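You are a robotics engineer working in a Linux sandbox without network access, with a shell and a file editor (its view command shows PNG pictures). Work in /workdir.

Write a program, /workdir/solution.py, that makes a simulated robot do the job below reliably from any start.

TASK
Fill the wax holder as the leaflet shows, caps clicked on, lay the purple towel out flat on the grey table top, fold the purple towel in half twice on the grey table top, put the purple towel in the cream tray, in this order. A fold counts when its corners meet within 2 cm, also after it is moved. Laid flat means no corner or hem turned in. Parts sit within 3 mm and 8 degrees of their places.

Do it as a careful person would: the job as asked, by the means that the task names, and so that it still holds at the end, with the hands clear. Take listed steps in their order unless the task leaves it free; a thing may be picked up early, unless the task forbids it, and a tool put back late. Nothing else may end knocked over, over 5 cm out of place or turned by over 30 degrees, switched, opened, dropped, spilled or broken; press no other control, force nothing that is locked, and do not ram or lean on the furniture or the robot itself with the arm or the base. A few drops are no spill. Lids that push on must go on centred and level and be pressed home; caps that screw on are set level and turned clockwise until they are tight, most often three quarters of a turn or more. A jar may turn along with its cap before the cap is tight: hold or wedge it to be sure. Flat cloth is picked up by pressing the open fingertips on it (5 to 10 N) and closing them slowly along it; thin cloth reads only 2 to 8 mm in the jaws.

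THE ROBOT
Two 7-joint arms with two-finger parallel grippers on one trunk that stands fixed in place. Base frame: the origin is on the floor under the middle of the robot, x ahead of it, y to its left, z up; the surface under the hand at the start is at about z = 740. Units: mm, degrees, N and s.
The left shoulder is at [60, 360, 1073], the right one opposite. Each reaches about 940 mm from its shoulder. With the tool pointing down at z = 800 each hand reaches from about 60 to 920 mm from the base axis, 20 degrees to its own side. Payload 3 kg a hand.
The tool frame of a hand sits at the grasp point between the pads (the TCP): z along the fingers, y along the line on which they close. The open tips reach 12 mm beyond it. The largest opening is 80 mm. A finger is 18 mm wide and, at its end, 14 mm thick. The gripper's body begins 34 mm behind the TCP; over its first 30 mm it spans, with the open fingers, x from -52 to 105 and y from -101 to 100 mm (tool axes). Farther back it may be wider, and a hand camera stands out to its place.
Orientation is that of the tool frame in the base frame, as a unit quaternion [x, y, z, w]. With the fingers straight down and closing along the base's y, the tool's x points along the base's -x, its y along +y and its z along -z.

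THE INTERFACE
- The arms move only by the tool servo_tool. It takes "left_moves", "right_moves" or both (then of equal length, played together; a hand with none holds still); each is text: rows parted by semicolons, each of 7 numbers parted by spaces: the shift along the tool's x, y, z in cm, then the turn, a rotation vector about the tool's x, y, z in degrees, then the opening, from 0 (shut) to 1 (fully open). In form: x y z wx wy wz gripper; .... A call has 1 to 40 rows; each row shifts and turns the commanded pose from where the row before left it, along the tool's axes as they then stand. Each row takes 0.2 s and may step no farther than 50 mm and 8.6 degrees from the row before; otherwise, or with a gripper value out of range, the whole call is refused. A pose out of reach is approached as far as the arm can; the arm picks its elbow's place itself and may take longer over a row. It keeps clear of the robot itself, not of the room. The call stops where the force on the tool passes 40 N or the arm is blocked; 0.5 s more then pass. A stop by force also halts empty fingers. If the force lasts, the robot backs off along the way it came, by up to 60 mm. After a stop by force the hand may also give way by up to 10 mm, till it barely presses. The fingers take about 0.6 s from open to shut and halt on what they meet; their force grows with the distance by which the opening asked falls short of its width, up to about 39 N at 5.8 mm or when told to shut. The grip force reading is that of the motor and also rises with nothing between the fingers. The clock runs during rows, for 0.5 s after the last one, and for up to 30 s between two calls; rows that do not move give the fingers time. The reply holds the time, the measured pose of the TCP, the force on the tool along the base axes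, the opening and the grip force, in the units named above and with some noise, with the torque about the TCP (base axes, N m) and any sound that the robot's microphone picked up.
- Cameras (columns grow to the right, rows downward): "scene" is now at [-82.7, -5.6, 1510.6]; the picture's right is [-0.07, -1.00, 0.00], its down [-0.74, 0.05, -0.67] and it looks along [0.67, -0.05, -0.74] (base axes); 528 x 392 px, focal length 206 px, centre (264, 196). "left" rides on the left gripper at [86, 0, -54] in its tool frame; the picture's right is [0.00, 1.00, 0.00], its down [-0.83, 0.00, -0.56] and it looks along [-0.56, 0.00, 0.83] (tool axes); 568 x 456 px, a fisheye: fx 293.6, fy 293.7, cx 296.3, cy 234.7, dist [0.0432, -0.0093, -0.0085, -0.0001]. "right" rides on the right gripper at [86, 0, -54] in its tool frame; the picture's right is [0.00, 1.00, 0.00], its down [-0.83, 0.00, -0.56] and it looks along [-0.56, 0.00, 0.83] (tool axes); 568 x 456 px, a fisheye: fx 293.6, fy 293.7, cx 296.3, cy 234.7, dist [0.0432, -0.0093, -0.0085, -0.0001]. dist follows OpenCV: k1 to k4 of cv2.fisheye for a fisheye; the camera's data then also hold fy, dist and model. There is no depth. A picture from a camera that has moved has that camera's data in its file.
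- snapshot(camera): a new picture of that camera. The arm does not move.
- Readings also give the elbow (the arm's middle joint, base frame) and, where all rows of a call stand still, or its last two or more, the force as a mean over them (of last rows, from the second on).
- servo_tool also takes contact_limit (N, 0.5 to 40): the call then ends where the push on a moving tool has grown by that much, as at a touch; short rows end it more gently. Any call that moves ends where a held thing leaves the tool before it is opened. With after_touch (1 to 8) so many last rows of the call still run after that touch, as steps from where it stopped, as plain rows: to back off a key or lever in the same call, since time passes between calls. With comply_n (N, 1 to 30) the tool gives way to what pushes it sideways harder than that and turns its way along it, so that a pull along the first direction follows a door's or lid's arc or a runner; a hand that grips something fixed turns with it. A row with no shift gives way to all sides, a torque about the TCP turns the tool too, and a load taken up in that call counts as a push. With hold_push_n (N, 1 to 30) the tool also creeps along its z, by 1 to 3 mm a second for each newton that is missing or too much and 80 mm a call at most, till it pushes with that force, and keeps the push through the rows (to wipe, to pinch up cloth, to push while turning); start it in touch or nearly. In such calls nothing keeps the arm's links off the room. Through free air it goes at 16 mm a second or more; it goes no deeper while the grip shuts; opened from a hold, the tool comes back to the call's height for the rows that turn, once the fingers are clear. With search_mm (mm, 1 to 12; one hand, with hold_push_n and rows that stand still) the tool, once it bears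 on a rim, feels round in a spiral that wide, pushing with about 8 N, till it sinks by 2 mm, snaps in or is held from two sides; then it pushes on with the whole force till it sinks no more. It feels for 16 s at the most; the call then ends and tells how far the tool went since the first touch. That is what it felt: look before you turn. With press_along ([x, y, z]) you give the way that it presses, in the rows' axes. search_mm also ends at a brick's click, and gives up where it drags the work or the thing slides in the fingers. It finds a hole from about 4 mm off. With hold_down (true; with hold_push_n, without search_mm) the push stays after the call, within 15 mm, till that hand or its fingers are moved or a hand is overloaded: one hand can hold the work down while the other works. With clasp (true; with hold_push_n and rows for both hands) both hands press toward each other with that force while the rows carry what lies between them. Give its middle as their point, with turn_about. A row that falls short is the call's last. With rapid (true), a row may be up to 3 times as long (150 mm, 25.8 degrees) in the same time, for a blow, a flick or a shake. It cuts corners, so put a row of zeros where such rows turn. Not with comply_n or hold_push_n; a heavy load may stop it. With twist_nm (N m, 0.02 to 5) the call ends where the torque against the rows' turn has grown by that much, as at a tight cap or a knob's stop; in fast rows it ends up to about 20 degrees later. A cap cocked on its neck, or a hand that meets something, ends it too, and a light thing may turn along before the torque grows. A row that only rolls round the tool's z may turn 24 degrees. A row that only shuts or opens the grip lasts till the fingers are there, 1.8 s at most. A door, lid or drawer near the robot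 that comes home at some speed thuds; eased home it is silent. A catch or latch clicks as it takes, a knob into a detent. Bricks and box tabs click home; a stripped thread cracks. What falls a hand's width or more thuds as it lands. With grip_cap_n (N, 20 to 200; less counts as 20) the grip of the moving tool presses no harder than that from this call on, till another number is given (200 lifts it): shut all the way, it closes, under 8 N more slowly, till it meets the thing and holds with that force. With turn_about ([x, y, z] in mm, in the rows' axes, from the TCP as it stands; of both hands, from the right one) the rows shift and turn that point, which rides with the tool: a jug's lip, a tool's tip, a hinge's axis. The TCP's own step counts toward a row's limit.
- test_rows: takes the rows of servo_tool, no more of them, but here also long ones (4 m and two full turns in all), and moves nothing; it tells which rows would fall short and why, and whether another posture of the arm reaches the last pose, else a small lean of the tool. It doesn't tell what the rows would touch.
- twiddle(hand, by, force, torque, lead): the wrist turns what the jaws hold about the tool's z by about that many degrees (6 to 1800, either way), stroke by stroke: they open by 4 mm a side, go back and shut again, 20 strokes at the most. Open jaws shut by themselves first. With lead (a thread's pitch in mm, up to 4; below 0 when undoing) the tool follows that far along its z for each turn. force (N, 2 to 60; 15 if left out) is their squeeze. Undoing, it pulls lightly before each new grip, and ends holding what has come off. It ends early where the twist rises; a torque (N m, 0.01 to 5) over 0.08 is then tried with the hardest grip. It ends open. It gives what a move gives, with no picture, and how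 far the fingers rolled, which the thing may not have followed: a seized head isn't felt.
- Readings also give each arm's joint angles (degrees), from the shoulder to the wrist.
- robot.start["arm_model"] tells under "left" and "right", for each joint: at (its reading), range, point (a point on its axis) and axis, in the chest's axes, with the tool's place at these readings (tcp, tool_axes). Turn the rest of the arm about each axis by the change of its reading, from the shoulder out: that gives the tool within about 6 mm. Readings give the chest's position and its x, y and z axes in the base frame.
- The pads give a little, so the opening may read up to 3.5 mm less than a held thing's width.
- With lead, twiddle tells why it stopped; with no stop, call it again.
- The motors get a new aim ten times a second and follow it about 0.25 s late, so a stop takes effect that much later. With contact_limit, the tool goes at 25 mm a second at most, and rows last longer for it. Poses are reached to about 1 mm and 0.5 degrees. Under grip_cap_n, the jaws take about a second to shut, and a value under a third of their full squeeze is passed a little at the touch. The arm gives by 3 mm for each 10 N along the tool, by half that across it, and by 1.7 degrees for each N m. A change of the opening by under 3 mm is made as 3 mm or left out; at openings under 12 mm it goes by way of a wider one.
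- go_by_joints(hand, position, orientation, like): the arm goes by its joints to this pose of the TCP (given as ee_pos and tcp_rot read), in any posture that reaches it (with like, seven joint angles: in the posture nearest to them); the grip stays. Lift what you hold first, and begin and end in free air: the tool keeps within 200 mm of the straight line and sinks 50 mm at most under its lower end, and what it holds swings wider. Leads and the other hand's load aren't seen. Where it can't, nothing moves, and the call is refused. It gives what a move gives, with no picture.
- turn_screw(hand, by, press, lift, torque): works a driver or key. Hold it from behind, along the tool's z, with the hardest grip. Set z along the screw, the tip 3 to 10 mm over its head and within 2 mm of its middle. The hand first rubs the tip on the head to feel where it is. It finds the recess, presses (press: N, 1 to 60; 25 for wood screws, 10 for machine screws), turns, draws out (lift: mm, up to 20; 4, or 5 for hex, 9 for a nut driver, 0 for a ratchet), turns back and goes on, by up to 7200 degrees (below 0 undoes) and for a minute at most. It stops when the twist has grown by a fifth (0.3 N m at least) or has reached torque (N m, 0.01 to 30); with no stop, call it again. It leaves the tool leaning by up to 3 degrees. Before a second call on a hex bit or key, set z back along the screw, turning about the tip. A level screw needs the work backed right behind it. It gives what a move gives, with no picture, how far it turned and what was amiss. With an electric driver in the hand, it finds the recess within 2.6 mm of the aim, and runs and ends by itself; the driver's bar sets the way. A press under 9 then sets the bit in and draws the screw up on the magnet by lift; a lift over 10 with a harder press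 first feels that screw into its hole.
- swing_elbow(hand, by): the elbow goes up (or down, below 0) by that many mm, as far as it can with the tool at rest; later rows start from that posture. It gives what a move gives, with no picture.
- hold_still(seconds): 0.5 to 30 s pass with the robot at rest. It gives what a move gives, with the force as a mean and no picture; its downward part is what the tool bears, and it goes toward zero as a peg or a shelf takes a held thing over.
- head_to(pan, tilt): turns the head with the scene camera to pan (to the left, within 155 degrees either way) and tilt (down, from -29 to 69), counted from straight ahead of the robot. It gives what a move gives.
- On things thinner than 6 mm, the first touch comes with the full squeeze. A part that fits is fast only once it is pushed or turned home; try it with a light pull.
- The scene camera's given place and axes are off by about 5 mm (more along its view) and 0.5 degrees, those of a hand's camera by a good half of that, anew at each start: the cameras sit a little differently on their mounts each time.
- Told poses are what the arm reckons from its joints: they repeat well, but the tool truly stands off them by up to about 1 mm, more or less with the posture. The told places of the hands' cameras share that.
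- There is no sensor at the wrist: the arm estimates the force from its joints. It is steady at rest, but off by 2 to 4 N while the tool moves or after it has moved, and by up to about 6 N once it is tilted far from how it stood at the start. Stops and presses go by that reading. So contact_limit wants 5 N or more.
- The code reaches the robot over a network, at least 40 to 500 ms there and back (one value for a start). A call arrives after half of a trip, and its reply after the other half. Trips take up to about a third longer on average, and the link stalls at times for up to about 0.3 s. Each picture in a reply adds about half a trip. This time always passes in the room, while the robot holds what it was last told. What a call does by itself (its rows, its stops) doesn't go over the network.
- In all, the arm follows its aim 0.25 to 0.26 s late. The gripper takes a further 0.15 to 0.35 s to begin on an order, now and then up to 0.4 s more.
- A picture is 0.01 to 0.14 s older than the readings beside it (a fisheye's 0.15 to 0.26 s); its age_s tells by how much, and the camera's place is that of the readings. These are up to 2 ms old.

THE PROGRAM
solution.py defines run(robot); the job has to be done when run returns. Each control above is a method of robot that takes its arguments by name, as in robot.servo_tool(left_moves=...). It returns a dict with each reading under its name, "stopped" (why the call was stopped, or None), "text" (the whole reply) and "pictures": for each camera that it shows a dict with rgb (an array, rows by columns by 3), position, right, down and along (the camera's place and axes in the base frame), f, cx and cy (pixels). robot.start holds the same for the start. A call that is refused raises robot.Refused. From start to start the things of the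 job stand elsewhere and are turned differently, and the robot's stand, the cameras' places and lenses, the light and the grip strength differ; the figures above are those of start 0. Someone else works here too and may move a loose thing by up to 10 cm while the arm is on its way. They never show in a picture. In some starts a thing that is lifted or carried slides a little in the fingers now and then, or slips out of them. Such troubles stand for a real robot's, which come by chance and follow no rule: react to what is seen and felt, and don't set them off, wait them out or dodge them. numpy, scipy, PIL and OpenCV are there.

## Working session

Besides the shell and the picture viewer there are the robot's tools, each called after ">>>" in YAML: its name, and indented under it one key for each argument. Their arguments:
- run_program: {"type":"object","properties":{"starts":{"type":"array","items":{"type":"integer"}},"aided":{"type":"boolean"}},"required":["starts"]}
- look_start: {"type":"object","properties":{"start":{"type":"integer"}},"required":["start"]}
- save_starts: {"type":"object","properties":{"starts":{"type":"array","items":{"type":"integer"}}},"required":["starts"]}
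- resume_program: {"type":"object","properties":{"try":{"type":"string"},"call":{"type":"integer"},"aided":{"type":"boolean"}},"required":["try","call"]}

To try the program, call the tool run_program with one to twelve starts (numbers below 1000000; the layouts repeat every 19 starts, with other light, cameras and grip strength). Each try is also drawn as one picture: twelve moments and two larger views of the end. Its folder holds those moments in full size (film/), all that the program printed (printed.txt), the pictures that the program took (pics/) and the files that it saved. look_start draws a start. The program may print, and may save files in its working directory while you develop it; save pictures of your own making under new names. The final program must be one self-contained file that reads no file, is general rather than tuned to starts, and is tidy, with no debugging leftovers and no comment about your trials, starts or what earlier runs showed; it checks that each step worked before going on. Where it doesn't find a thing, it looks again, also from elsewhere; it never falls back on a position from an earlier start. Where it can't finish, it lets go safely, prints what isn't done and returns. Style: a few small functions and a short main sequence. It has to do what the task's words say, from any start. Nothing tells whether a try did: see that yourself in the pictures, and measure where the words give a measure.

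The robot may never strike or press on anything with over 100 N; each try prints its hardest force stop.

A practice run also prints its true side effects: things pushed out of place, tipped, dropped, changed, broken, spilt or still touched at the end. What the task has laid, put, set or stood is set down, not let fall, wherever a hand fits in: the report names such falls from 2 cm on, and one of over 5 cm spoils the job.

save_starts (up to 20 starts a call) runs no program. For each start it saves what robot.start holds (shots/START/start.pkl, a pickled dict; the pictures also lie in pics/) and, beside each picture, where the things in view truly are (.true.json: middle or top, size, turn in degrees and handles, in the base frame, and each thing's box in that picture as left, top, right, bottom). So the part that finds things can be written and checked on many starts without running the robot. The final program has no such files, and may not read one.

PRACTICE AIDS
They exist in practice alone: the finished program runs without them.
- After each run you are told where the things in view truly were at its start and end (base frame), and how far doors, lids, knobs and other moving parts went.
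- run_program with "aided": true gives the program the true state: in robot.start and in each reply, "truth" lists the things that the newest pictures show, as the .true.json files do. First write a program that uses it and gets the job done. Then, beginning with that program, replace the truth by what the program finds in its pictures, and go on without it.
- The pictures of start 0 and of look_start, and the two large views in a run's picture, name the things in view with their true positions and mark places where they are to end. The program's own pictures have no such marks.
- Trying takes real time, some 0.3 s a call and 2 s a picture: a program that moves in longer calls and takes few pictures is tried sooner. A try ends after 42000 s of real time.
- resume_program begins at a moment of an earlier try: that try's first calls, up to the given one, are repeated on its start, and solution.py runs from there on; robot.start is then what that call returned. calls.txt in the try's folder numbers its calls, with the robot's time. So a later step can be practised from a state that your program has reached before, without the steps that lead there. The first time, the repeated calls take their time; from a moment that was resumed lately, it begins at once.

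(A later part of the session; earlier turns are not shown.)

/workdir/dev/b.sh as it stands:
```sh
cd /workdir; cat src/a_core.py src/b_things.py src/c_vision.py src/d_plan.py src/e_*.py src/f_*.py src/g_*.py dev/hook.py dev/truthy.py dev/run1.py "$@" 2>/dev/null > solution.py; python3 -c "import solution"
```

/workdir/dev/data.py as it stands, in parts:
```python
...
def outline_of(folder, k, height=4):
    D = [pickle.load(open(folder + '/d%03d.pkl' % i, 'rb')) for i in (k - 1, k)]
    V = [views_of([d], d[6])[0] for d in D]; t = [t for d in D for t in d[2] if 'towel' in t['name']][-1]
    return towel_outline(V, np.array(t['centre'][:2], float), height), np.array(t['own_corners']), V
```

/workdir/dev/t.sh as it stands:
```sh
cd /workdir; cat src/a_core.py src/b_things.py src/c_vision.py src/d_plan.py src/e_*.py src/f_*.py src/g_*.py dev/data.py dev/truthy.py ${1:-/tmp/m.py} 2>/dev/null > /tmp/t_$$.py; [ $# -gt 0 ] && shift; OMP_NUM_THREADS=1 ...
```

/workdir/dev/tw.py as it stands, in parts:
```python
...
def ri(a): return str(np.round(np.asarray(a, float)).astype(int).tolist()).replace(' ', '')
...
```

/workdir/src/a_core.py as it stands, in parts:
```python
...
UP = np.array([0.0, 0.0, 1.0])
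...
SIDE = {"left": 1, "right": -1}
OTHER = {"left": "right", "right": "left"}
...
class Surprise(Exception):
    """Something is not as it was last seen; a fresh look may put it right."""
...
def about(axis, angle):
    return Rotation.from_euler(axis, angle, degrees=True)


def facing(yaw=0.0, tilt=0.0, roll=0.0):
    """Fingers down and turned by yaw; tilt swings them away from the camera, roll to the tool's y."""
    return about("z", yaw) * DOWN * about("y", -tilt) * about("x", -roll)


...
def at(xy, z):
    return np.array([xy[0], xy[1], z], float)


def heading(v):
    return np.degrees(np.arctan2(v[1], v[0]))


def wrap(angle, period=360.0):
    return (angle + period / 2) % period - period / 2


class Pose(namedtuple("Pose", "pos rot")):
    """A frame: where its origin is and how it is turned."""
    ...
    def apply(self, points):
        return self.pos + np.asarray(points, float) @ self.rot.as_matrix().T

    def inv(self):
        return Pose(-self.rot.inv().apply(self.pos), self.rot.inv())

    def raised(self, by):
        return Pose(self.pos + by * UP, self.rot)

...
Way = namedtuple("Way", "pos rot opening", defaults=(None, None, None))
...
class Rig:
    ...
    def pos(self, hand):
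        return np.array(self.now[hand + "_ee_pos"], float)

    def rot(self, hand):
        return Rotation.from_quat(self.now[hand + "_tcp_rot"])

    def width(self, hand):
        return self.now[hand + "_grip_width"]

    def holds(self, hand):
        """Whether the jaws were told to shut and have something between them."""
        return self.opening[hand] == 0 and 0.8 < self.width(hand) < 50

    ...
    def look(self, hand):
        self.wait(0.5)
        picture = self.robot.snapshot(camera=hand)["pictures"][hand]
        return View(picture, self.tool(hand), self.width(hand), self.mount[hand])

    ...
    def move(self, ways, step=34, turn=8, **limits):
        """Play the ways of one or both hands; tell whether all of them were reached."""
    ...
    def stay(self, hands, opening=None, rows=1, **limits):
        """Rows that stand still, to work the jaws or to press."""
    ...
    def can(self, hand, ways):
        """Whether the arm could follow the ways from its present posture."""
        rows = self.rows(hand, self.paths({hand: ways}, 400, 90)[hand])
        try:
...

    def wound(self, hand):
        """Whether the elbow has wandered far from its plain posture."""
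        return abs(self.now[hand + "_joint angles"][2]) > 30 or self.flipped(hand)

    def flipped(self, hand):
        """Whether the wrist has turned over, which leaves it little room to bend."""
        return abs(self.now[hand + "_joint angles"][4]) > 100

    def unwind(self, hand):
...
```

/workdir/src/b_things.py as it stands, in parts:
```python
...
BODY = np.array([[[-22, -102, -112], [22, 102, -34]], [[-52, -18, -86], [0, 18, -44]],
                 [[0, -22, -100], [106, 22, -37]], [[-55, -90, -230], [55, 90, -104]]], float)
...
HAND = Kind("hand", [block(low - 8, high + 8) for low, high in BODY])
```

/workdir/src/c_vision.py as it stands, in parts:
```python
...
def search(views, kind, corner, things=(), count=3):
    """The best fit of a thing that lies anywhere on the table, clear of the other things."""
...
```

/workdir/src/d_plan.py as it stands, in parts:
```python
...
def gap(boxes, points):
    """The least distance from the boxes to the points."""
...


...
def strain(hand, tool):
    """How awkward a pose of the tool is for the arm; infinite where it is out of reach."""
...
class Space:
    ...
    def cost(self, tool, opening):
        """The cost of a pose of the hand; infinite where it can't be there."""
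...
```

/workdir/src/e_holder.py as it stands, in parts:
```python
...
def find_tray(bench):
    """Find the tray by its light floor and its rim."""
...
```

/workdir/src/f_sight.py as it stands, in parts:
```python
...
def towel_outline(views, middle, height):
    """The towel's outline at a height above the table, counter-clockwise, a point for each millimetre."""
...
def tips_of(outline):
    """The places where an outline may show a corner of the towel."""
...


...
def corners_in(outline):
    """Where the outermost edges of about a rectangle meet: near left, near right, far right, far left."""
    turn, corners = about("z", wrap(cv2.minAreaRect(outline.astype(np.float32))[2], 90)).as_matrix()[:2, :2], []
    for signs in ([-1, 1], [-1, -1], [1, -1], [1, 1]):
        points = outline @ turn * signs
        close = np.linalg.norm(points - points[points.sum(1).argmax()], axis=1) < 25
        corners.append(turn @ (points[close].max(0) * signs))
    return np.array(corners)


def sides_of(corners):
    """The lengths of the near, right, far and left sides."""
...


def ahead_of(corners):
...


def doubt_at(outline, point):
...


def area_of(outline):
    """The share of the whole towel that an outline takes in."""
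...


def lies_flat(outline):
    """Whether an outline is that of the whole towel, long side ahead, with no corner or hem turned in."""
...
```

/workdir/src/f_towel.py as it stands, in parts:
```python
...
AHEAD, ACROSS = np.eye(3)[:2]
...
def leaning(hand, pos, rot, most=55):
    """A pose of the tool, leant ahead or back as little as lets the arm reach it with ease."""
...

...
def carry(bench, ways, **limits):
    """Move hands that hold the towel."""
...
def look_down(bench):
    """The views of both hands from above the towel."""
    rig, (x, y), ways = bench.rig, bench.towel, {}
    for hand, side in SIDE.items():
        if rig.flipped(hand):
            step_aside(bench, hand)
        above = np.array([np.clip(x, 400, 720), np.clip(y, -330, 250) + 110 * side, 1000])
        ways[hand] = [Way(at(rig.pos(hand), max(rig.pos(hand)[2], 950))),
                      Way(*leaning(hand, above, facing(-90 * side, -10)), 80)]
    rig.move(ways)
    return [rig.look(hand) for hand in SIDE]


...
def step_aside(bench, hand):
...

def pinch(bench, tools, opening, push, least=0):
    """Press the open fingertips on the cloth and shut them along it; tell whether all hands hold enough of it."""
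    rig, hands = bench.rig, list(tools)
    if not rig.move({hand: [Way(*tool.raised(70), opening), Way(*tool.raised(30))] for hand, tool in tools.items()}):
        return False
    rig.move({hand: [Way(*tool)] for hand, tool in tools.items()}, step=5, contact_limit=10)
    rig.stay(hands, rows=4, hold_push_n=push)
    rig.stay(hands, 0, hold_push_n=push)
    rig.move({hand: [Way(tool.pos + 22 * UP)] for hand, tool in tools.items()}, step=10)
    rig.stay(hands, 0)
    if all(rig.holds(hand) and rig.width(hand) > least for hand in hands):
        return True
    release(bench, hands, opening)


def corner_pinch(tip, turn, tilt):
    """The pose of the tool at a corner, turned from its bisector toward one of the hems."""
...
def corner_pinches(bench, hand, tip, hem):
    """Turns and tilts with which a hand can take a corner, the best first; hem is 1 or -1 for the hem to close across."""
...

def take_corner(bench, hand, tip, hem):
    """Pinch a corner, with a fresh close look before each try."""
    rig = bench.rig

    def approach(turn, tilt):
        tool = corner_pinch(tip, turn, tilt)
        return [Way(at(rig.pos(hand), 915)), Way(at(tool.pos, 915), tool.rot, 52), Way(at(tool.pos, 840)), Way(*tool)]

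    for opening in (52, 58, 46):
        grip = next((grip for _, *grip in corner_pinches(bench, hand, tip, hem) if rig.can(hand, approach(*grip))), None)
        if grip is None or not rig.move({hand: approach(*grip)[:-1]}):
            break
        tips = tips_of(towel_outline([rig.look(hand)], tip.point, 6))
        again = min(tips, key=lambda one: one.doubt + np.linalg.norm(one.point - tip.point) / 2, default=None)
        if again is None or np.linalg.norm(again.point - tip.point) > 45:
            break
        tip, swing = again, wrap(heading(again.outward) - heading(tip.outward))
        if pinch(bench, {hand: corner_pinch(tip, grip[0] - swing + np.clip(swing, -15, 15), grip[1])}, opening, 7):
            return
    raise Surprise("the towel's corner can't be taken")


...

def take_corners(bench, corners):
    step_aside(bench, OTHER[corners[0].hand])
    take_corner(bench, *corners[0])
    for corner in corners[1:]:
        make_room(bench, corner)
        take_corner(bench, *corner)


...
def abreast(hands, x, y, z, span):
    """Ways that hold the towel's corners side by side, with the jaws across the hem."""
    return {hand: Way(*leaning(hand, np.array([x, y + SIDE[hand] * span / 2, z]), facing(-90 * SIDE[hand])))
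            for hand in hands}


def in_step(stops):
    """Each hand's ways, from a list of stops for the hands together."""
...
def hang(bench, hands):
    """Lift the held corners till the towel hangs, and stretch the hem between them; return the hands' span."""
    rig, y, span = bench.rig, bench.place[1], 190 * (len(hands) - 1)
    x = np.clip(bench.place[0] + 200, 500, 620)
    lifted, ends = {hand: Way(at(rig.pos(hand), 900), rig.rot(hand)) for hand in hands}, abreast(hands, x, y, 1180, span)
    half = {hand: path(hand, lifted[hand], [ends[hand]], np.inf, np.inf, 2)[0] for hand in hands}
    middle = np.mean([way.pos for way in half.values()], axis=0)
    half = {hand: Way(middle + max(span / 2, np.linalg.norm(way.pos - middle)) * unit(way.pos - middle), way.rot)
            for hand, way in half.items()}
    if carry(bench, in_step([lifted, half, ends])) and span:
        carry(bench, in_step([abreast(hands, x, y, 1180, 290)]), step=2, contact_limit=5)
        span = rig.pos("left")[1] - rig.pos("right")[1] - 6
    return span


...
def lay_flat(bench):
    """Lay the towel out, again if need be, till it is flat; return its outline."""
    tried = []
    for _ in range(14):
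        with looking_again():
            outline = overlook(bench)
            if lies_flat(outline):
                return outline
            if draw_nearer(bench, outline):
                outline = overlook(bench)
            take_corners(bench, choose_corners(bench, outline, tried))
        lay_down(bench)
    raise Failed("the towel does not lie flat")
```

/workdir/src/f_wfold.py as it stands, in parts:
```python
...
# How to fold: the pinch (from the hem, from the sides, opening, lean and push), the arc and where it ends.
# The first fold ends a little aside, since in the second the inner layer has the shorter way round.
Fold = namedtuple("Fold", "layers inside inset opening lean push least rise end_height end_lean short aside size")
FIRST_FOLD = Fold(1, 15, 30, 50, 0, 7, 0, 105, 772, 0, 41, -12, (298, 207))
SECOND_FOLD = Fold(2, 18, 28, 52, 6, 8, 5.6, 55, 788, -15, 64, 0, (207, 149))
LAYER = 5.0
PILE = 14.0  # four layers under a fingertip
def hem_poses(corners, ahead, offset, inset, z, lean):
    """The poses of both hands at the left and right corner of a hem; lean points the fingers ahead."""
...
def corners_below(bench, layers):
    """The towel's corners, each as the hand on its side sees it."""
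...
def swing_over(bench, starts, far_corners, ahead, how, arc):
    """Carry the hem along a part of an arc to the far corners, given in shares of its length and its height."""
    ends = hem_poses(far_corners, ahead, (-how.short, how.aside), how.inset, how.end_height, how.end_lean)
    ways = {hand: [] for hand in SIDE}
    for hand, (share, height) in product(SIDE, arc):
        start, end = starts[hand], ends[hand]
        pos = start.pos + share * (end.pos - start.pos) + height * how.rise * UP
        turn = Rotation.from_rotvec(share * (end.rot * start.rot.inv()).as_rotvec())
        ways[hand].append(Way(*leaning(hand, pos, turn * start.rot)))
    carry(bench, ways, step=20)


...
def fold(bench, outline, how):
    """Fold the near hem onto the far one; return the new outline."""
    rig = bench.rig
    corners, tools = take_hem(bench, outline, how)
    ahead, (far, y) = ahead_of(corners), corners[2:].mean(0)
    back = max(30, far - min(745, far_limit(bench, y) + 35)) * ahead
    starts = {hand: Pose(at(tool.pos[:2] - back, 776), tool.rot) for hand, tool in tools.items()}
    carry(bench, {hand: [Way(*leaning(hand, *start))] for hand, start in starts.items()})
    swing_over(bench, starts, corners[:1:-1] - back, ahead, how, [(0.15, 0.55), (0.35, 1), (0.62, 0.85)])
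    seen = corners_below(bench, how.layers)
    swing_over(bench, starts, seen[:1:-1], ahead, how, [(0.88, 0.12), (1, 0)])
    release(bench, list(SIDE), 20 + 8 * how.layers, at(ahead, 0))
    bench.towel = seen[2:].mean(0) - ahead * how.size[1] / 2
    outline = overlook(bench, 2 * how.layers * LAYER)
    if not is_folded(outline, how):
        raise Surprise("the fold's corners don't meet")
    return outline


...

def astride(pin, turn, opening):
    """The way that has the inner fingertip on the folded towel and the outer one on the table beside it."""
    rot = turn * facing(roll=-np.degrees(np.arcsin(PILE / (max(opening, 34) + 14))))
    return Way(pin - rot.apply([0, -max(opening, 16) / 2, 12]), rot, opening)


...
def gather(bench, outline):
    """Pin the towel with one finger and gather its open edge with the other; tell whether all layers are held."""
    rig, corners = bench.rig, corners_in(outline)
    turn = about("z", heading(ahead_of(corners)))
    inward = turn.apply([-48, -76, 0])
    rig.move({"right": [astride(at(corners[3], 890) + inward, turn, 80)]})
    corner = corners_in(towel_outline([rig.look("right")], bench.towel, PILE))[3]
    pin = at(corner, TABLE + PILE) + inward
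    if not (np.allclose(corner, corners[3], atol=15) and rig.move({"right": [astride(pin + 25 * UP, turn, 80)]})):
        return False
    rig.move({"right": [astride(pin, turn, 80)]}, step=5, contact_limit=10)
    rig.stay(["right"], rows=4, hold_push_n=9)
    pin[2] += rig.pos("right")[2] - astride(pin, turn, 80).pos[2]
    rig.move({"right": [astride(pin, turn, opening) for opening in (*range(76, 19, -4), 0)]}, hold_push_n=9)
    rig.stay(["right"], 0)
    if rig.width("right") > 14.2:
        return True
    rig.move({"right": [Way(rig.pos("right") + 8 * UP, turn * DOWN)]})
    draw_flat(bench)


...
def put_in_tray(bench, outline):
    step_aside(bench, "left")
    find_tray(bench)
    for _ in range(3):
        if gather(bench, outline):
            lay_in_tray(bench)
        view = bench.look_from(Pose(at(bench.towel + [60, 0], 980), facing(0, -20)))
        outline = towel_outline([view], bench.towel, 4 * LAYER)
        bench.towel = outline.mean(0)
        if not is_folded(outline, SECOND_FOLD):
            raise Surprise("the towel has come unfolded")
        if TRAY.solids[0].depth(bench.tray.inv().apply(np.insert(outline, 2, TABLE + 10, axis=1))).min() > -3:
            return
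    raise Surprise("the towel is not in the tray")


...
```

```bash
cd /workdir; mkdir -p bak; cp -r src bak/src_078; python3 - <<'EOF'
import re
def sub(path, old, new):
    s = open(path).read(); assert s.count(old) == 1, (path, old, s.count(old)); open(path, 'w').write(s.replace(old, new))

sub('src/a_core.py', '''    def wound(self, hand):
        """Whether the elbow has wandered far from its plain posture."""
        return abs(self.now[hand + "_joint angles"][2]) > 30 or self.flipped(hand)

    def flipped(self, hand):
        """Whether the wrist has turned over, which leaves it little room to bend."""
        return abs(self.now[hand + "_joint angles"][4]) > 100
''', '''    def wound(self, hand, allowed=30):
        """Whether the elbow has wandered far from its plain posture, or the wrist has turned over."""
        joints = self.now[hand + "_joint angles"]
        return abs(joints[2]) > allowed or abs(joints[4]) > 100
''')

sub('src/f_sight.py', '''    """Where the outermost edges of about a rectangle meet: near left, near right, far right, far left."""
''', '''    """Where the edges of about a rectangle meet: near left, near right, far right, far left.

    The edges are read a little way from the corners, which may be bent up.
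    """
''')
sub('src/f_sight.py', '''        close = np.linalg.norm(points - points[points.sum(1).argmax()], axis=1) < 25
        corners.append(turn @ (points[close].max(0) * signs))
''', '''        tip = points[points.sum(1).argmax()]
        on_edge = (tip - points < 20) & (abs(tip - points - 38) < 14)[:, ::-1]
        corner = [np.median([tip[axis], *points[on_edge[:, axis], axis]]) for axis in (0, 1)]
        corners.append(turn @ np.multiply(corner, signs))
''')

T = 'src/f_towel.py'
sub(T, '''    rig, (x, y), ways = bench.rig, bench.towel, {}
    for hand, side in SIDE.items():
        if rig.flipped(hand):
            step_aside(bench, hand)
        above = np.array([np.clip(x, 400, 720), np.clip(y, -330, 250) + 110 * side, 1000])
        ways[hand] = [Way(at(rig.pos(hand), max(rig.pos(hand)[2], 950))),
                      Way(*leaning(hand, above, facing(-90 * side, -10)), 80)]
    rig.move(ways)
    return [rig.look(hand) for hand in SIDE]
''', '''    rig, above = bench.rig, at(np.clip(bench.towel, [400, -330], [720, 250]), 1000)

    def hover():
        rig.move({hand: [Way(at(rig.pos(hand), max(rig.pos(hand)[2], 950))),
                         Way(*leaning(hand, above + 110 * side * ACROSS, facing(-90 * side, -10)), 80)]
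                  for hand, side in SIDE.items()})

    hover()
    for hand in SIDE:
        if rig.wound(hand, 70):
            step_aside(bench, hand)
            hover()
    return [rig.look(hand) for hand in SIDE]
''')
sub(T, '''def pinch(bench, tools, opening, push, least=0):
    """Press the open fingertips on the cloth and shut them along it; tell whether all hands hold enough of it."""
''', '''def pinch(bench, tools, opening, push, least=0, outward=None):
    """Press the open fingertips on the cloth and shut them along it; tell whether all hands hold enough of it.

    Where a finger comes to stand on a heap, the hand leans till the outward one is down on the table.
    """
''')
sub(T, '''    rig.stay(hands, rows=4, hold_push_n=push)
    rig.stay(hands, 0, hold_push_n=push)
''', '''    rig.stay(hands, rows=4, hold_push_n=push)
    for hand, tool in tools.items():
        heap = min(18, rig.pos(hand)[2] - tool.pos[2])
        if outward is not None and heap > 3:
            lean = np.degrees((heap + 2) / opening) * np.sign(tool.rot.apply(ACROSS)[:2] @ outward)
            rig.move({hand: [Way(rig.pos(hand) - 0.3 * heap * UP, tool.rot * about("x", lean))]}, turn=4)
            rig.stay([hand], rows=4, hold_push_n=push)
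    rig.stay(hands, 0, hold_push_n=push)
''')
s = open(T).read()
a, b = s.index('def take_corner(bench'), s.index('def take_corners(bench')
s = s[:a] + '''def approach(rig, hand, tool):
    return [Way(at(rig.pos(hand), 915)), Way(at(tool.pos, 915), tool.rot, 52), Way(at(tool.pos, 840)), Way(*tool)]


def clear_pinch(bench, hand, tip, hem, among):
    """The first of the best pinches at a corner that the arm reaches, with room to spare beside the other arm."""
    rig = bench.rig
    spare = 25 * rig.holds(OTHER[hand]) * SIDE[OTHER[hand]] * ACROSS
    for _, *grip in corner_pinches(bench, hand, tip, hem)[:among]:
        tool = corner_pinch(tip, *grip)
        if rig.can(hand, approach(rig, hand, Pose(tool.pos + spare, tool.rot))):
            return grip


def take_corner(bench, hand, tip, hem):
    """Pinch a corner, with a fresh close look before each try."""
    rig = bench.rig
    for opening in (52, 58, 46):
        grip = clear_pinch(bench, hand, tip, hem, 15)
        if grip is None or not rig.move({hand: approach(rig, hand, corner_pinch(tip, *grip))[:-1]}):
            break
        tips = tips_of(towel_outline([rig.look(hand)], tip.point, 6))
        again = min(tips, key=lambda one: one.doubt + np.linalg.norm(one.point - tip.point) / 2, default=None)
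        if again is None or np.linalg.norm(again.point - tip.point) > 55:
            break
        tip, swing = again, wrap(heading(again.outward) - heading(tip.outward))
        tool = corner_pinch(tip, grip[0] - swing + np.clip(swing, -15, 15), grip[1])
        if pinch(bench, {hand: tool}, opening, 7, outward=tip.outward):
            return
    raise Surprise("the towel's corner can't be taken")


def make_room(bench, corner):
    """Swing and lean the hand that holds one corner aside, as far as the other hand needs for the next."""
    hand, pivot = OTHER[corner.hand], corner.tip.point
    tool, needed = bench.rig.tool(hand), corner_pinch(corner.tip, *corner_pinches(bench, *corner)[0][1:])
    hem, space = at(tool.pos[:2] - pivot, 0), bench.space(hand=hand)
    for lean, swing in ((0, 0), (10, 0), (20, 0), (0, 15), (20, 15), (0, 30), (20, 30), (0, 50), (25, 50), (10, 75)):
        turn = about("z", np.clip(wrap(90 * SIDE[hand] - heading(hem)), -swing, swing))
        aside = leaning(hand, at(pivot, 805) + 0.93 * turn.apply(hem), about("x", -lean * SIDE[hand]) * turn * tool.rot, 20)
        room = min(gap(BODY, needed.raised(by).inv().apply(aside.apply(HAND.skin))) for by in (0, 80, 160))
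        if room > 35 - swing / 3 and space.cost(aside, 20) < 80:
            carry(bench, {hand: [Way(*aside)]})
            if clear_pinch(bench, *corner, 3):
                return


''' + s[b:]
open(T, 'w').write(s)
sub(T, '''    """Ways that hold the towel's corners side by side, with the jaws across the hem."""
    return {hand: Way(*leaning(hand, np.array([x, y + SIDE[hand] * span / 2, z]), facing(-90 * SIDE[hand])))
            for hand in hands}
''', '''    """Ways that hold the towel's corners side by side, with the jaws across the hem, as far ahead as they reach."""
    ways = {hand: Way(*leaning(hand, np.array([x, y + SIDE[hand] * span / 2, z]), facing(-90 * SIDE[hand])))
            for hand in hands}
    if x > 700 and max(strain(hand, way) for hand, way in ways.items()) > 28:
        return abreast(hands, x - 10, y, z, span)
    return ways
''')
sub(T, '''    if carry(bench, in_step([lifted, half, ends])) and span:
''', '''    close = np.linalg.norm(lifted[hands[0]].pos - lifted[hands[-1]].pos) < span - 20
    if carry(bench, in_step([lifted, half]), **{"contact_limit": 15} if close else {}) and carry(bench, in_step([ends])) and span:
''')
sub(T, 'for _ in range(14):', 'for _ in range(22):')

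F = 'src/f_wfold.py'
sub(F, '''# The first fold ends a little aside, since in the second the inner layer has the shorter way round.
Fold = namedtuple("Fold", "layers inside inset opening lean push least rise end_height end_lean short aside size")
FIRST_FOLD = Fold(1, 15, 30, 50, 0, 7, 0, 105, 772, 0, 41, -12, (298, 207))
SECOND_FOLD = Fold(2, 18, 28, 52, 6, 8, 5.6, 55, 788, -15, 64, 0, (207, 149))
''', '''# The hands stop short by what their jaws have gathered: the full length less the length that is drawn taut.
# The first fold ends a little aside, since in the second the inner layer has the shorter way round.
Fold = namedtuple("Fold", "layers inside inset opening lean push least rise end_height end_lean length aside size")
FIRST_FOLD = Fold(1, 15, 30, 50, 0, 7, 0, 105, 772, 0, 427, -13, (298, 207))
SECOND_FOLD = Fold(2, 18, 28, 52, 6, 8, 5.6, 55, 788, -15, 335, 2, (207, 149))
''')
sub(F, '''    ends = hem_poses(far_corners, ahead, (-how.short, how.aside), how.inset, how.end_height, how.end_lean)
''', '''    short = [0.9 * (how.length - (corner - starts[hand].pos[:2]) @ ahead) - SIDE[hand] * how.aside / 3
             for hand, corner in zip(SIDE, far_corners)]
    ends = hem_poses(far_corners - np.outer(short, ahead), ahead, (0, how.aside), how.inset, how.end_height, how.end_lean)
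''')
sub(F, '''    carry(bench, ways, step=20)
''', '''    if not carry(bench, ways, step=20):
        raise Surprise("the hem can't be carried over")
''')
sub(F, '''    swing_over(bench, starts, corners[:1:-1] - back, ahead, how, [(0.15, 0.55), (0.35, 1), (0.62, 0.85)])
    seen = corners_below(bench, how.layers)
''', '''    starts = {hand: Pose(rig.pos(hand), start.rot) for hand, start in starts.items()}
    expected = corners - back - 10 * ahead
    swing_over(bench, starts, expected[:1:-1], ahead, how, [(0.15, 0.55), (0.35, 1), (0.62, 0.85)])
    seen = corners_below(bench, how.layers)
    if not np.allclose(seen[2:], expected[2:], atol=35):
        raise Surprise("the towel's far hem has moved")
''')
sub(F, 'if rig.width("right") > 14.2:', 'if rig.width("right") > 9:')
sub(F, '''def astride(pin''', '''def press_corner(bench, outline):
    """Stroke the uppermost corner, which the pinch leaves bent up, down on the others."""
    corners = corners_in(outline)
    ways = [Way(*leaning("left", *hem_poses(corners[:1:-1], ahead_of(corners), (-back, 0), 16, z, 0)["left"]), 0)
            for back, z in ((65, 810), (60, 780), (20, 775), (20, 766), (20, 860))]
    if bench.rig.move({"left": ways[:1]}) and bench.rig.move({"left": ways[1:-1]}, step=10):
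        bench.rig.stay(["left"], rows=4, hold_push_n=8)
    bench.rig.move({"left": ways[-1:]}, step=15)


def astride(pin''')
sub(F, '''    step_aside(bench, "left")
    find_tray(bench)
''', '''    press_corner(bench, outline)
    step_aside(bench, "left")
    find_tray(bench)
''')
EOF
sh dev/b.sh dev/tw.py dev/fl.py dev/x5.py
cat > /tmp/m.py <<'EOF'
import re
for folder in sorted(glob.glob('runs/074_*')) + glob.glob('runs/057_*'):
    L = open(folder + '/log.txt').read().split('\n')
    for i, l in enumerate(L):
        if '# OVER' in l and ' open ' in l:
            k = int(re.search(r'd(\d+)', l).group(1)); area = float(re.search(r'area (\S+)', l).group(1))
            nxt = L[i + 1]
            h = 4 if area > .9 else 10 if 'is_folded' in nxt and area > .4 else 20 if 'is_folded' in nxt else None
            if h is None: continue
            try: o, t, V = outline_of(folder, k, h)
            except Exception as e: continue
            c = corners_in(o)
            print(folder[5:], k, '%.3f' % area_of(o), re.search(r'sides (\S+)', l).group(1), '->', ri(sides_of(c)), (lies_flat(o), ri([doubt_at(o, p) for p in c]), re.search(r'open (\S+)', l).group(1), ri(t[:, 2] - 740)) if h == 4 else '')
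EOF
sh dev/t.sh
```

```text
074_start209 71 0.999 [277,426,301,424] -> [276,426,299,421] (False, '[18,17,11,8]', '0.98', '[3,14,3,3]')
074_start209 77 0.500 [299,202,309,206] -> [297,200,306,204] 
074_start209 85 0.256 [212,143,213,150] -> [212,144,210,150] 
074_start209 118 1.011 [291,420,299,422] -> [292,418,296,420] (True, '[12,9,10,11]', '1.0', '[4,3,10,5]')
074_start209 124 0.497 [298,200,303,206] -> [296,197,302,203] 
074_start209 136 0.260 [213,147,213,156] -> [212,149,212,155] 
074_start209 171 1.013 [294,420,299,417] -> [294,419,298,416] (True, '[15,9,8,13]', '0.99', '[3,3,3,4]')
074_start209 177 0.510 [299,206,300,212] -> [298,205,301,211] 
074_start209 185 0.250 [204,146,209,156] -> [202,147,199,156] 
074_start211 76 1.008 [295,411,297,416] -> [296,412,294,416] (True, '[10,12,14,15]', '1.0', '[3,3,3,4]')
074_start211 82 0.508 [297,206,300,212] -> [296,205,298,211] 
074_start211 90 0.244 [210,140,209,155] -> [204,142,199,151] 
074_start221 117 0.968 [282,409,297,417] -> [286,409,296,408] (False, '[40,24,11,10]', '0.95', '[3,6,9,-5]')
074_start221 123 1.031 [298,422,299,419] -> [298,424,299,419] (True, '[9,12,13,11]', '1.0', '[11,8,3,6]')
074_start221 129 0.516 [300,209,303,209] -> [301,208,303,207] 
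074_start221 137 0.498 [193,291,214,281] -> [200,296,208,300] 
074_start221 170 1.024 [296,422,297,423] -> [297,420,296,422] (True, '[13,16,17,10]', '1.0', '[7,14,6,17]')
074_start221 176 0.501 [300,200,306,207] -> [300,198,305,205] 
074_start221 184 0.251 [212,145,214,149] -> [213,146,208,149] 
057_start195 81 1.010 [289,406,290,415] -> [294,412,295,419] (True, '[5,11,14,16]', '1.0', '[3,3,3,5]')
```

>>> run_program:
  starts: [229,240,242,234]
  aided: true

```text
start 229: the program crashed; ended at 359 s after 237 calls; force stops 0; side effects: wx towel is still touched; picture: runs/079_start229/film.png
truly, at the start (base frame, mm): wooden holder middle [591.0, 407.0, 757.0], turned 95.0 degrees; yellow wax cartridge middle [832.0, 237.0, 800.0], turned -114.0 degrees; pink wax cartridge middle [695.0, 198.0, 800.0], turned -141.0 degrees; green oil bottle middle [686.0, 539.0, 788.0], turned -173.0 degrees; blue talc shaker middle [603.0, 151.0, 780.0], turned 142.0 degrees; cartridge cap middle [750.0, 394.0, 753.0], turned 105.0 degrees; cartridge cap middle [776.0, 322.0, 753.0], turned -27.0 degrees; talc cap middle [920.0, 232.0, 748.0], turned 107.0 degrees; purple towel middle [679.0, -7.0, 767.0], its own corners [[595.0, -49.0, 743.0], [712.0, -18.0, 744.0], [817.0, 75.0, 755.0], [561.0, 55.0, 745.0]], 28% lying open; grey table top top [860.0, 0.0, 740.0], turned -90.0 degrees; cream tray inside top [665.0, -335.0, 744.0], turned -90.0 degrees; cream tray middle [665.0, -335.0, 754.0], turned -90.0 degrees
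truly, at the end (base frame, mm): wooden holder middle [591.0, 407.0, 757.0], turned 95.0 degrees; yellow wax cartridge middle [564.0, 369.0, 806.0], turned -85.0 degrees; pink wax cartridge middle [557.0, 440.0, 806.0], turned -84.0 degrees; green oil bottle middle [620.0, 375.0, 794.0], turned 48.0 degrees; cartridge cap middle [557.0, 440.0, 859.0], turned 96.0 degrees; cartridge cap middle [564.0, 369.0, 859.0], turned -85.0 degrees; talc cap middle [615.0, 446.0, 825.0], turned -41.0 degrees; purple towel middle [618.0, -13.0, 926.0], its own corners [[597.0, -51.0, 743.0], [578.0, -23.0, 784.0], [620.0, 21.0, 1184.0], [554.0, -12.0, 931.0]], 10% lying open; grey table top top [860.0, 0.0, 740.0], turned -90.0 degrees; cream tray inside top [665.0, -335.0, 744.0], turned -90.0 degrees; cream tray middle [665.0, -335.0, 754.0], turned -90.0 degrees
== fill_holder ok call 199 t317
looking again: the towel's corner can't be taken
Traceback (most recent call last):
  File "solution.py", line 2028, in run
    SPY.append(Spy(robot)); _run(SPY[0])
                            ~~~~^^^^^^^^
  File "solution.py", line 1830, in run
    put_towel_away(bench)
    ~~~~~~~~~~~~~~^^^^^^^
  File "solution.py", line 1800, in put_towel_away
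    outline = fold(bench, lay_flat(bench), FIRST_FOLD)
                          ~~~~~~~~^^^^^^^
  File "solution.py", line 2023, in g
    r = f(bench, *a); s = '== %s ok call %d t%.0f' % (name, SPY[0].n, bench.rig.now['time']); print(s); LOG(s); dump(bench); return r
  File "solution.py", line 1616, in lay_flat
    lay_down(bench)
    ~~~~~~~~^^^^^^^
  File "solution.py", line 1598, in lay_down
    stops = [abreast(hands, min(x + ahead, 945 if span else 860), y, z, span) for ahead, z in COURSE]
             ~~~~~~~^^^^^^^^^^^^^^^^^^^^^^^^^^^^^^^^^^^^^^^^^^^^^^^^^^^^^^^^^
  File "solution.py", line 1561, in abreast
    if x > 700 and max(strain(hand, way) for hand, way in ways.items()) > 28:
                   ~~~^^^^^^^^^^^^^^^^^^^^^^^^^^^^^^^^^^^^^^^^^^^^^^^^^
  File "solution.py", line 1561, in <genexpr>
    if x > 700 and max(strain(hand, way) for hand, way in ways.items()) > 28:
                       ~~~~~~^^^^^^^^^^^
  File "solution.py", line 663, in strain
    roll = lean_and_yaw(hand, *tool)[1] - heading(out) + 45 * SIDE[hand]
           ~~~~~~~~~~~~^^^^^^^^^^^^^
TypeError: lean_and_yaw() takes 3 positional arguments but 4 were given

start 240: the program crashed; ended at 689 s after 337 calls; force stops 0; side effects: wx towel is still touched; picture: runs/079_start240/film.png
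truly, at the start (base frame, mm): wooden holder middle [448.0, 165.0, 757.0], turned -1.0 degrees; yellow wax cartridge middle [567.0, 313.0, 800.0], turned -175.0 degrees; pink wax cartridge middle [760.0, 365.0, 800.0], turned -33.0 degrees; green oil bottle middle [639.0, 441.0, 788.0], turned -133.0 degrees; blue talc shaker middle [692.0, 276.0, 780.0], turned -173.0 degrees; cartridge cap middle [809.0, 297.0, 753.0], turned 166.0 degrees; cartridge cap middle [625.0, 125.0, 753.0], turned -76.0 degrees; talc cap middle [446.0, 298.0, 748.0], turned 98.0 degrees; purple towel middle [500.0, -66.0, 769.0], its own corners [[436.0, -130.0, 743.0], [536.0, -70.0, 744.0], [603.0, 44.0, 754.0], [366.0, -45.0, 743.0]], 27% lying open; grey table top top [660.0, -50.0, 740.0], turned -90.0 degrees; cream tray inside top [465.0, -385.0, 744.0], turned -90.0 degrees; cream tray middle [465.0, -385.0, 754.0], turned -90.0 degrees; waxing leaflet middle [808.0, 13.0, 873.0], turned -91.0 degrees
truly, at the end (base frame, mm): wooden holder middle [448.0, 165.0, 757.0], turned -1.0 degrees; yellow wax cartridge middle [413.0, 196.0, 806.0], turned 180.0 degrees; pink wax cartridge middle [485.0, 197.0, 806.0], turned 178.0 degrees; green oil bottle middle [412.0, 139.0, 794.0], turned 176.0 degrees; blue talc shaker middle [485.0, 138.0, 786.0], turned -89.0 degrees; cartridge cap middle [413.0, 196.0, 859.0], turned 180.0 degrees; cartridge cap middle [485.0, 197.0, 859.0], turned -1.0 degrees; talc cap middle [485.0, 138.0, 825.0], turned 124.0 degrees; purple towel middle [505.0, -63.0, 990.0], its own corners [[514.0, -207.0, 786.0], [488.0, 65.0, 788.0], [501.0, 63.0, 1192.0], [492.0, -205.0, 1172.0]], 7% lying open; grey table top top [660.0, -50.0, 740.0], turned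 -90.0 degrees; cream tray inside top [465.0, -385.0, 744.0], turned -90.0 degrees
looking again: the part slipped out
== fill_holder ok call 299 t616
Traceback (most recent call last):
  File "solution.py", line 2028, in run
    SPY.append(Spy(robot)); _run(SPY[0])
                            ~~~~^^^^^^^^
  File "solution.py", line 1830, in run
    put_towel_away(bench)
    ~~~~~~~~~~~~~~^^^^^^^
  File "solution.py", line 1800, in put_towel_away
    outline = fold(bench, lay_flat(bench), FIRST_FOLD)
                          ~~~~~~~~^^^^^^^
  File "solution.py", line 2023, in g
    r = f(bench, *a); s = '== %s ok call %d t%.0f' % (name, SPY[0].n, bench.rig.now['time']); print(s); LOG(s); dump(bench); return r
  File "solution.py", line 1616, in lay_flat
    lay_down(bench)
    ~~~~~~~~^^^^^^^
  File "solution.py", line 1598, in lay_down
    stops = [abreast(hands, min(x + ahead, 945 if span else 860), y, z, span) for ahead, z in COURSE]
             ~~~~~~~^^^^^^^^^^^^^^^^^^^^^^^^^^^^^^^^^^^^^^^^^^^^^^^^^^^^^^^^^
  File "solution.py", line 1561, in abreast
    if x > 700 and max(strain(hand, way) for hand, way in ways.items()) > 28:
                   ~~~^^^^^^^^^^^^^^^^^^^^^^^^^^^^^^^^^^^^^^^^^^^^^^^^^
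  File "solution.py", line 1561, in <genexpr>
    if x > 700 and max(strain(hand, way) for hand, way in ways.items()) > 28:
                       ~~~~~~^^^^^^^^^^^
  File "solution.py", line 663, in strain
    roll = lean_and_yaw(hand, *tool)[1] - heading(out) + 45 * SIDE[hand]
           ~~~~~~~~~~~~^^^^^^^^^^^^^
TypeError: lean_and_yaw() takes 3 positional arguments but 4 were given

start 242: the program crashed; ended at 373 s after 236 calls; force stops 0; side effects: wx towel is still touched; picture: runs/079_start242/film.png
truly, at the start (base frame, mm): wooden holder middle [586.0, 277.0, 757.0], turned 114.0 degrees; yellow wax cartridge middle [762.0, 263.0, 800.0], turned -47.0 degrees; pink wax cartridge middle [824.0, 202.0, 800.0], turned -55.0 degrees; green oil bottle middle [738.0, 435.0, 788.0], turned -162.0 degrees; blue talc shaker middle [825.0, 86.0, 780.0], turned 164.0 degrees; cartridge cap middle [727.0, 370.0, 753.0], turned -108.0 degrees; cartridge cap middle [829.0, 363.0, 753.0], turned 154.0 degrees; talc cap middle [831.0, 450.0, 748.0], turned -161.0 degrees; purple towel middle [686.0, -42.0, 771.0], its own corners [[611.0, -93.0, 743.0], [719.0, -42.0, 744.0], [796.0, 65.0, 756.0], [555.0, -4.0, 745.0]], 26% lying open; grey table top top [810.0, 0.0, 740.0], turned -90.0 degrees; cream tray inside top [615.0, -335.0, 744.0], turned -90.0 degrees; cream tray middle [615.0, -335.0, 754.0], turned -90.0 degrees
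truly, at the end (base frame, mm): wooden holder middle [587.0, 277.0, 757.0], turned 114.0 degrees; yellow wax cartridge middle [573.0, 231.0, 806.0], turned -66.0 degrees; pink wax cartridge middle [544.0, 296.0, 806.0], turned -66.0 degrees; green oil bottle middle [624.0, 254.0, 794.0], turned 73.0 degrees; cartridge cap middle [573.0, 231.0, 859.0], turned -66.0 degrees; cartridge cap middle [544.0, 296.0, 859.0], turned 114.0 degrees; talc cap middle [597.0, 320.0, 825.0], turned 112.0 degrees; purple towel middle [612.0, -39.0, 959.0], its own corners [[603.0, -84.0, 743.0], [632.0, -9.0, 793.0], [620.0, -2.0, 1180.0], [524.0, 3.0, 983.0]], 10% lying open; grey table top top [810.0, 0.0, 740.0], turned -90.0 degrees; cream tray inside top [615.0, -335.0, 744.0], turned -90.0 degrees; cream tray middle [615.0, -335.0, 754.0], turned -90.0 degrees
== fill_holder ok call 198 t328
looking again: the towel's corner can't be taken
Traceback (most recent call last):
  File "solution.py", line 2028, in run
    SPY.append(Spy(robot)); _run(SPY[0])
                            ~~~~^^^^^^^^
  File "solution.py", line 1830, in run
    put_towel_away(bench)
    ~~~~~~~~~~~~~~^^^^^^^
  File "solution.py", line 1800, in put_towel_away
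    outline = fold(bench, lay_flat(bench), FIRST_FOLD)
                          ~~~~~~~~^^^^^^^
  File "solution.py", line 2023, in g
    r = f(bench, *a); s = '== %s ok call %d t%.0f' % (name, SPY[0].n, bench.rig.now['time']); print(s); LOG(s); dump(bench); return r
  File "solution.py", line 1616, in lay_flat
    lay_down(bench)
    ~~~~~~~~^^^^^^^
  File "solution.py", line 1598, in lay_down
    stops = [abreast(hands, min(x + ahead, 945 if span else 860), y, z, span) for ahead, z in COURSE]
             ~~~~~~~^^^^^^^^^^^^^^^^^^^^^^^^^^^^^^^^^^^^^^^^^^^^^^^^^^^^^^^^^
  File "solution.py", line 1561, in abreast
    if x > 700 and max(strain(hand, way) for hand, way in ways.items()) > 28:
                   ~~~^^^^^^^^^^^^^^^^^^^^^^^^^^^^^^^^^^^^^^^^^^^^^^^^^
  File "solution.py", line 1561, in <genexpr>
    if x > 700 and max(strain(hand, way) for hand, way in ways.items()) > 28:
                       ~~~~~~^^^^^^^^^^^
  File "solution.py", line 663, in strain
    roll = lean_and_yaw(hand, *tool)[1] - heading(out) + 45 * SIDE[hand]
           ~~~~~~~~~~~~^^^^^^^^^^^^^
TypeError: lean_and_yaw() takes 3 positional arguments but 4 were given

start 234: the program ran to its end; ended at 1304 s after 606 calls; force stops 0; side effects: none; picture: runs/079_start234/film.png
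truly, at the start (base frame, mm): wooden holder middle [366.0, 387.0, 757.0], turned -90.0 degrees; yellow wax cartridge middle [550.0, 377.0, 800.0], turned 96.0 degrees; pink wax cartridge middle [376.0, 239.0, 800.0], turned 179.0 degrees; green oil bottle middle [644.0, 166.0, 788.0], turned 165.0 degrees; blue talc shaker middle [367.0, 534.0, 780.0], turned 45.0 degrees; cartridge cap middle [543.0, 235.0, 753.0], turned -35.0 degrees; cartridge cap middle [698.0, 281.0, 753.0], turned 116.0 degrees; talc cap middle [543.0, 552.0, 748.0], turned 67.0 degrees; purple towel middle [467.0, 20.0, 770.0], its own corners [[388.0, -28.0, 743.0], [499.0, 10.0, 744.0], [585.0, 123.0, 756.0], [338.0, 65.0, 746.0]], 26% lying open; grey table top top [660.0, 50.0, 740.0], turned -90.0 degrees; cream tray inside top [465.0, -285.0, 744.0], turned -90.0 degrees; cream tray middle [465.0, -285.0, 754.0], turned -90.0 degrees
truly, at the end (base frame, mm): wooden holder middle [366.0, 388.0, 757.0], turned -90.0 degrees; yellow wax cartridge middle [397.0, 424.0, 806.0], turned 90.0 degrees; pink wax cartridge middle [399.0, 350.0, 806.0], turned 90.0 degrees; green oil bottle middle [707.0, 166.0, 757.0], turned 91.0 degrees; blue talc shaker middle [339.0, 352.0, 786.0], turned -102.0 degrees; cartridge cap middle [543.0, 235.0, 753.0], turned -35.0 degrees; cartridge cap middle [698.0, 281.0, 753.0], turned 116.0 degrees; talc cap middle [543.0, 552.0, 748.0], turned 67.0 degrees; purple towel middle [467.0, 20.0, 770.0], its own corners [[388.0, -28.0, 743.0], [499.0, 10.0, 744.0], [585.0, 123.0, 756.0], [338.0, 65.0, 746.0]], 26% lying open; grey table top top [660.0, 50.0, 740.0], turned -90.0 degrees; cream tray inside top [465.0, -285.0, 744.0], turned -90.0 degrees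; cream tray middle [465.0, -285.0, 754.0], turned -90.0 degrees
looking again: the part slipped out
SLID yellow cartridge [-0.0,-0.0,2.1] [0.0,0.0,0.0]
looking again: the part slipped out
looking again: the part slipped out
looking again: the hand did not arrive
looking again: the hand did not arrive
looking again: the hand did not arrive
looking again: the hand did not arrive
looking again: the hand did not arrive
looking again: the hand did not arrive
looking again: the hand did not arrive
looking again: the hand did not arrive
looking again: the hand did not arrive
looking again: the hand did not arrive
looking again: the hand did not arrive
the oil bottle is not in its place; not done: fill the wax holder; lay out and fold the towel and put it in the tray
END own [[388,-28,743],[499,10,744],[585,123,756],[338,65,746]] gaps [117,248,142,106,170,254]
```

```bash
cd /workdir; python3 dev/att.py runs/079_* | cut -c1-150
```

```text
[]
```

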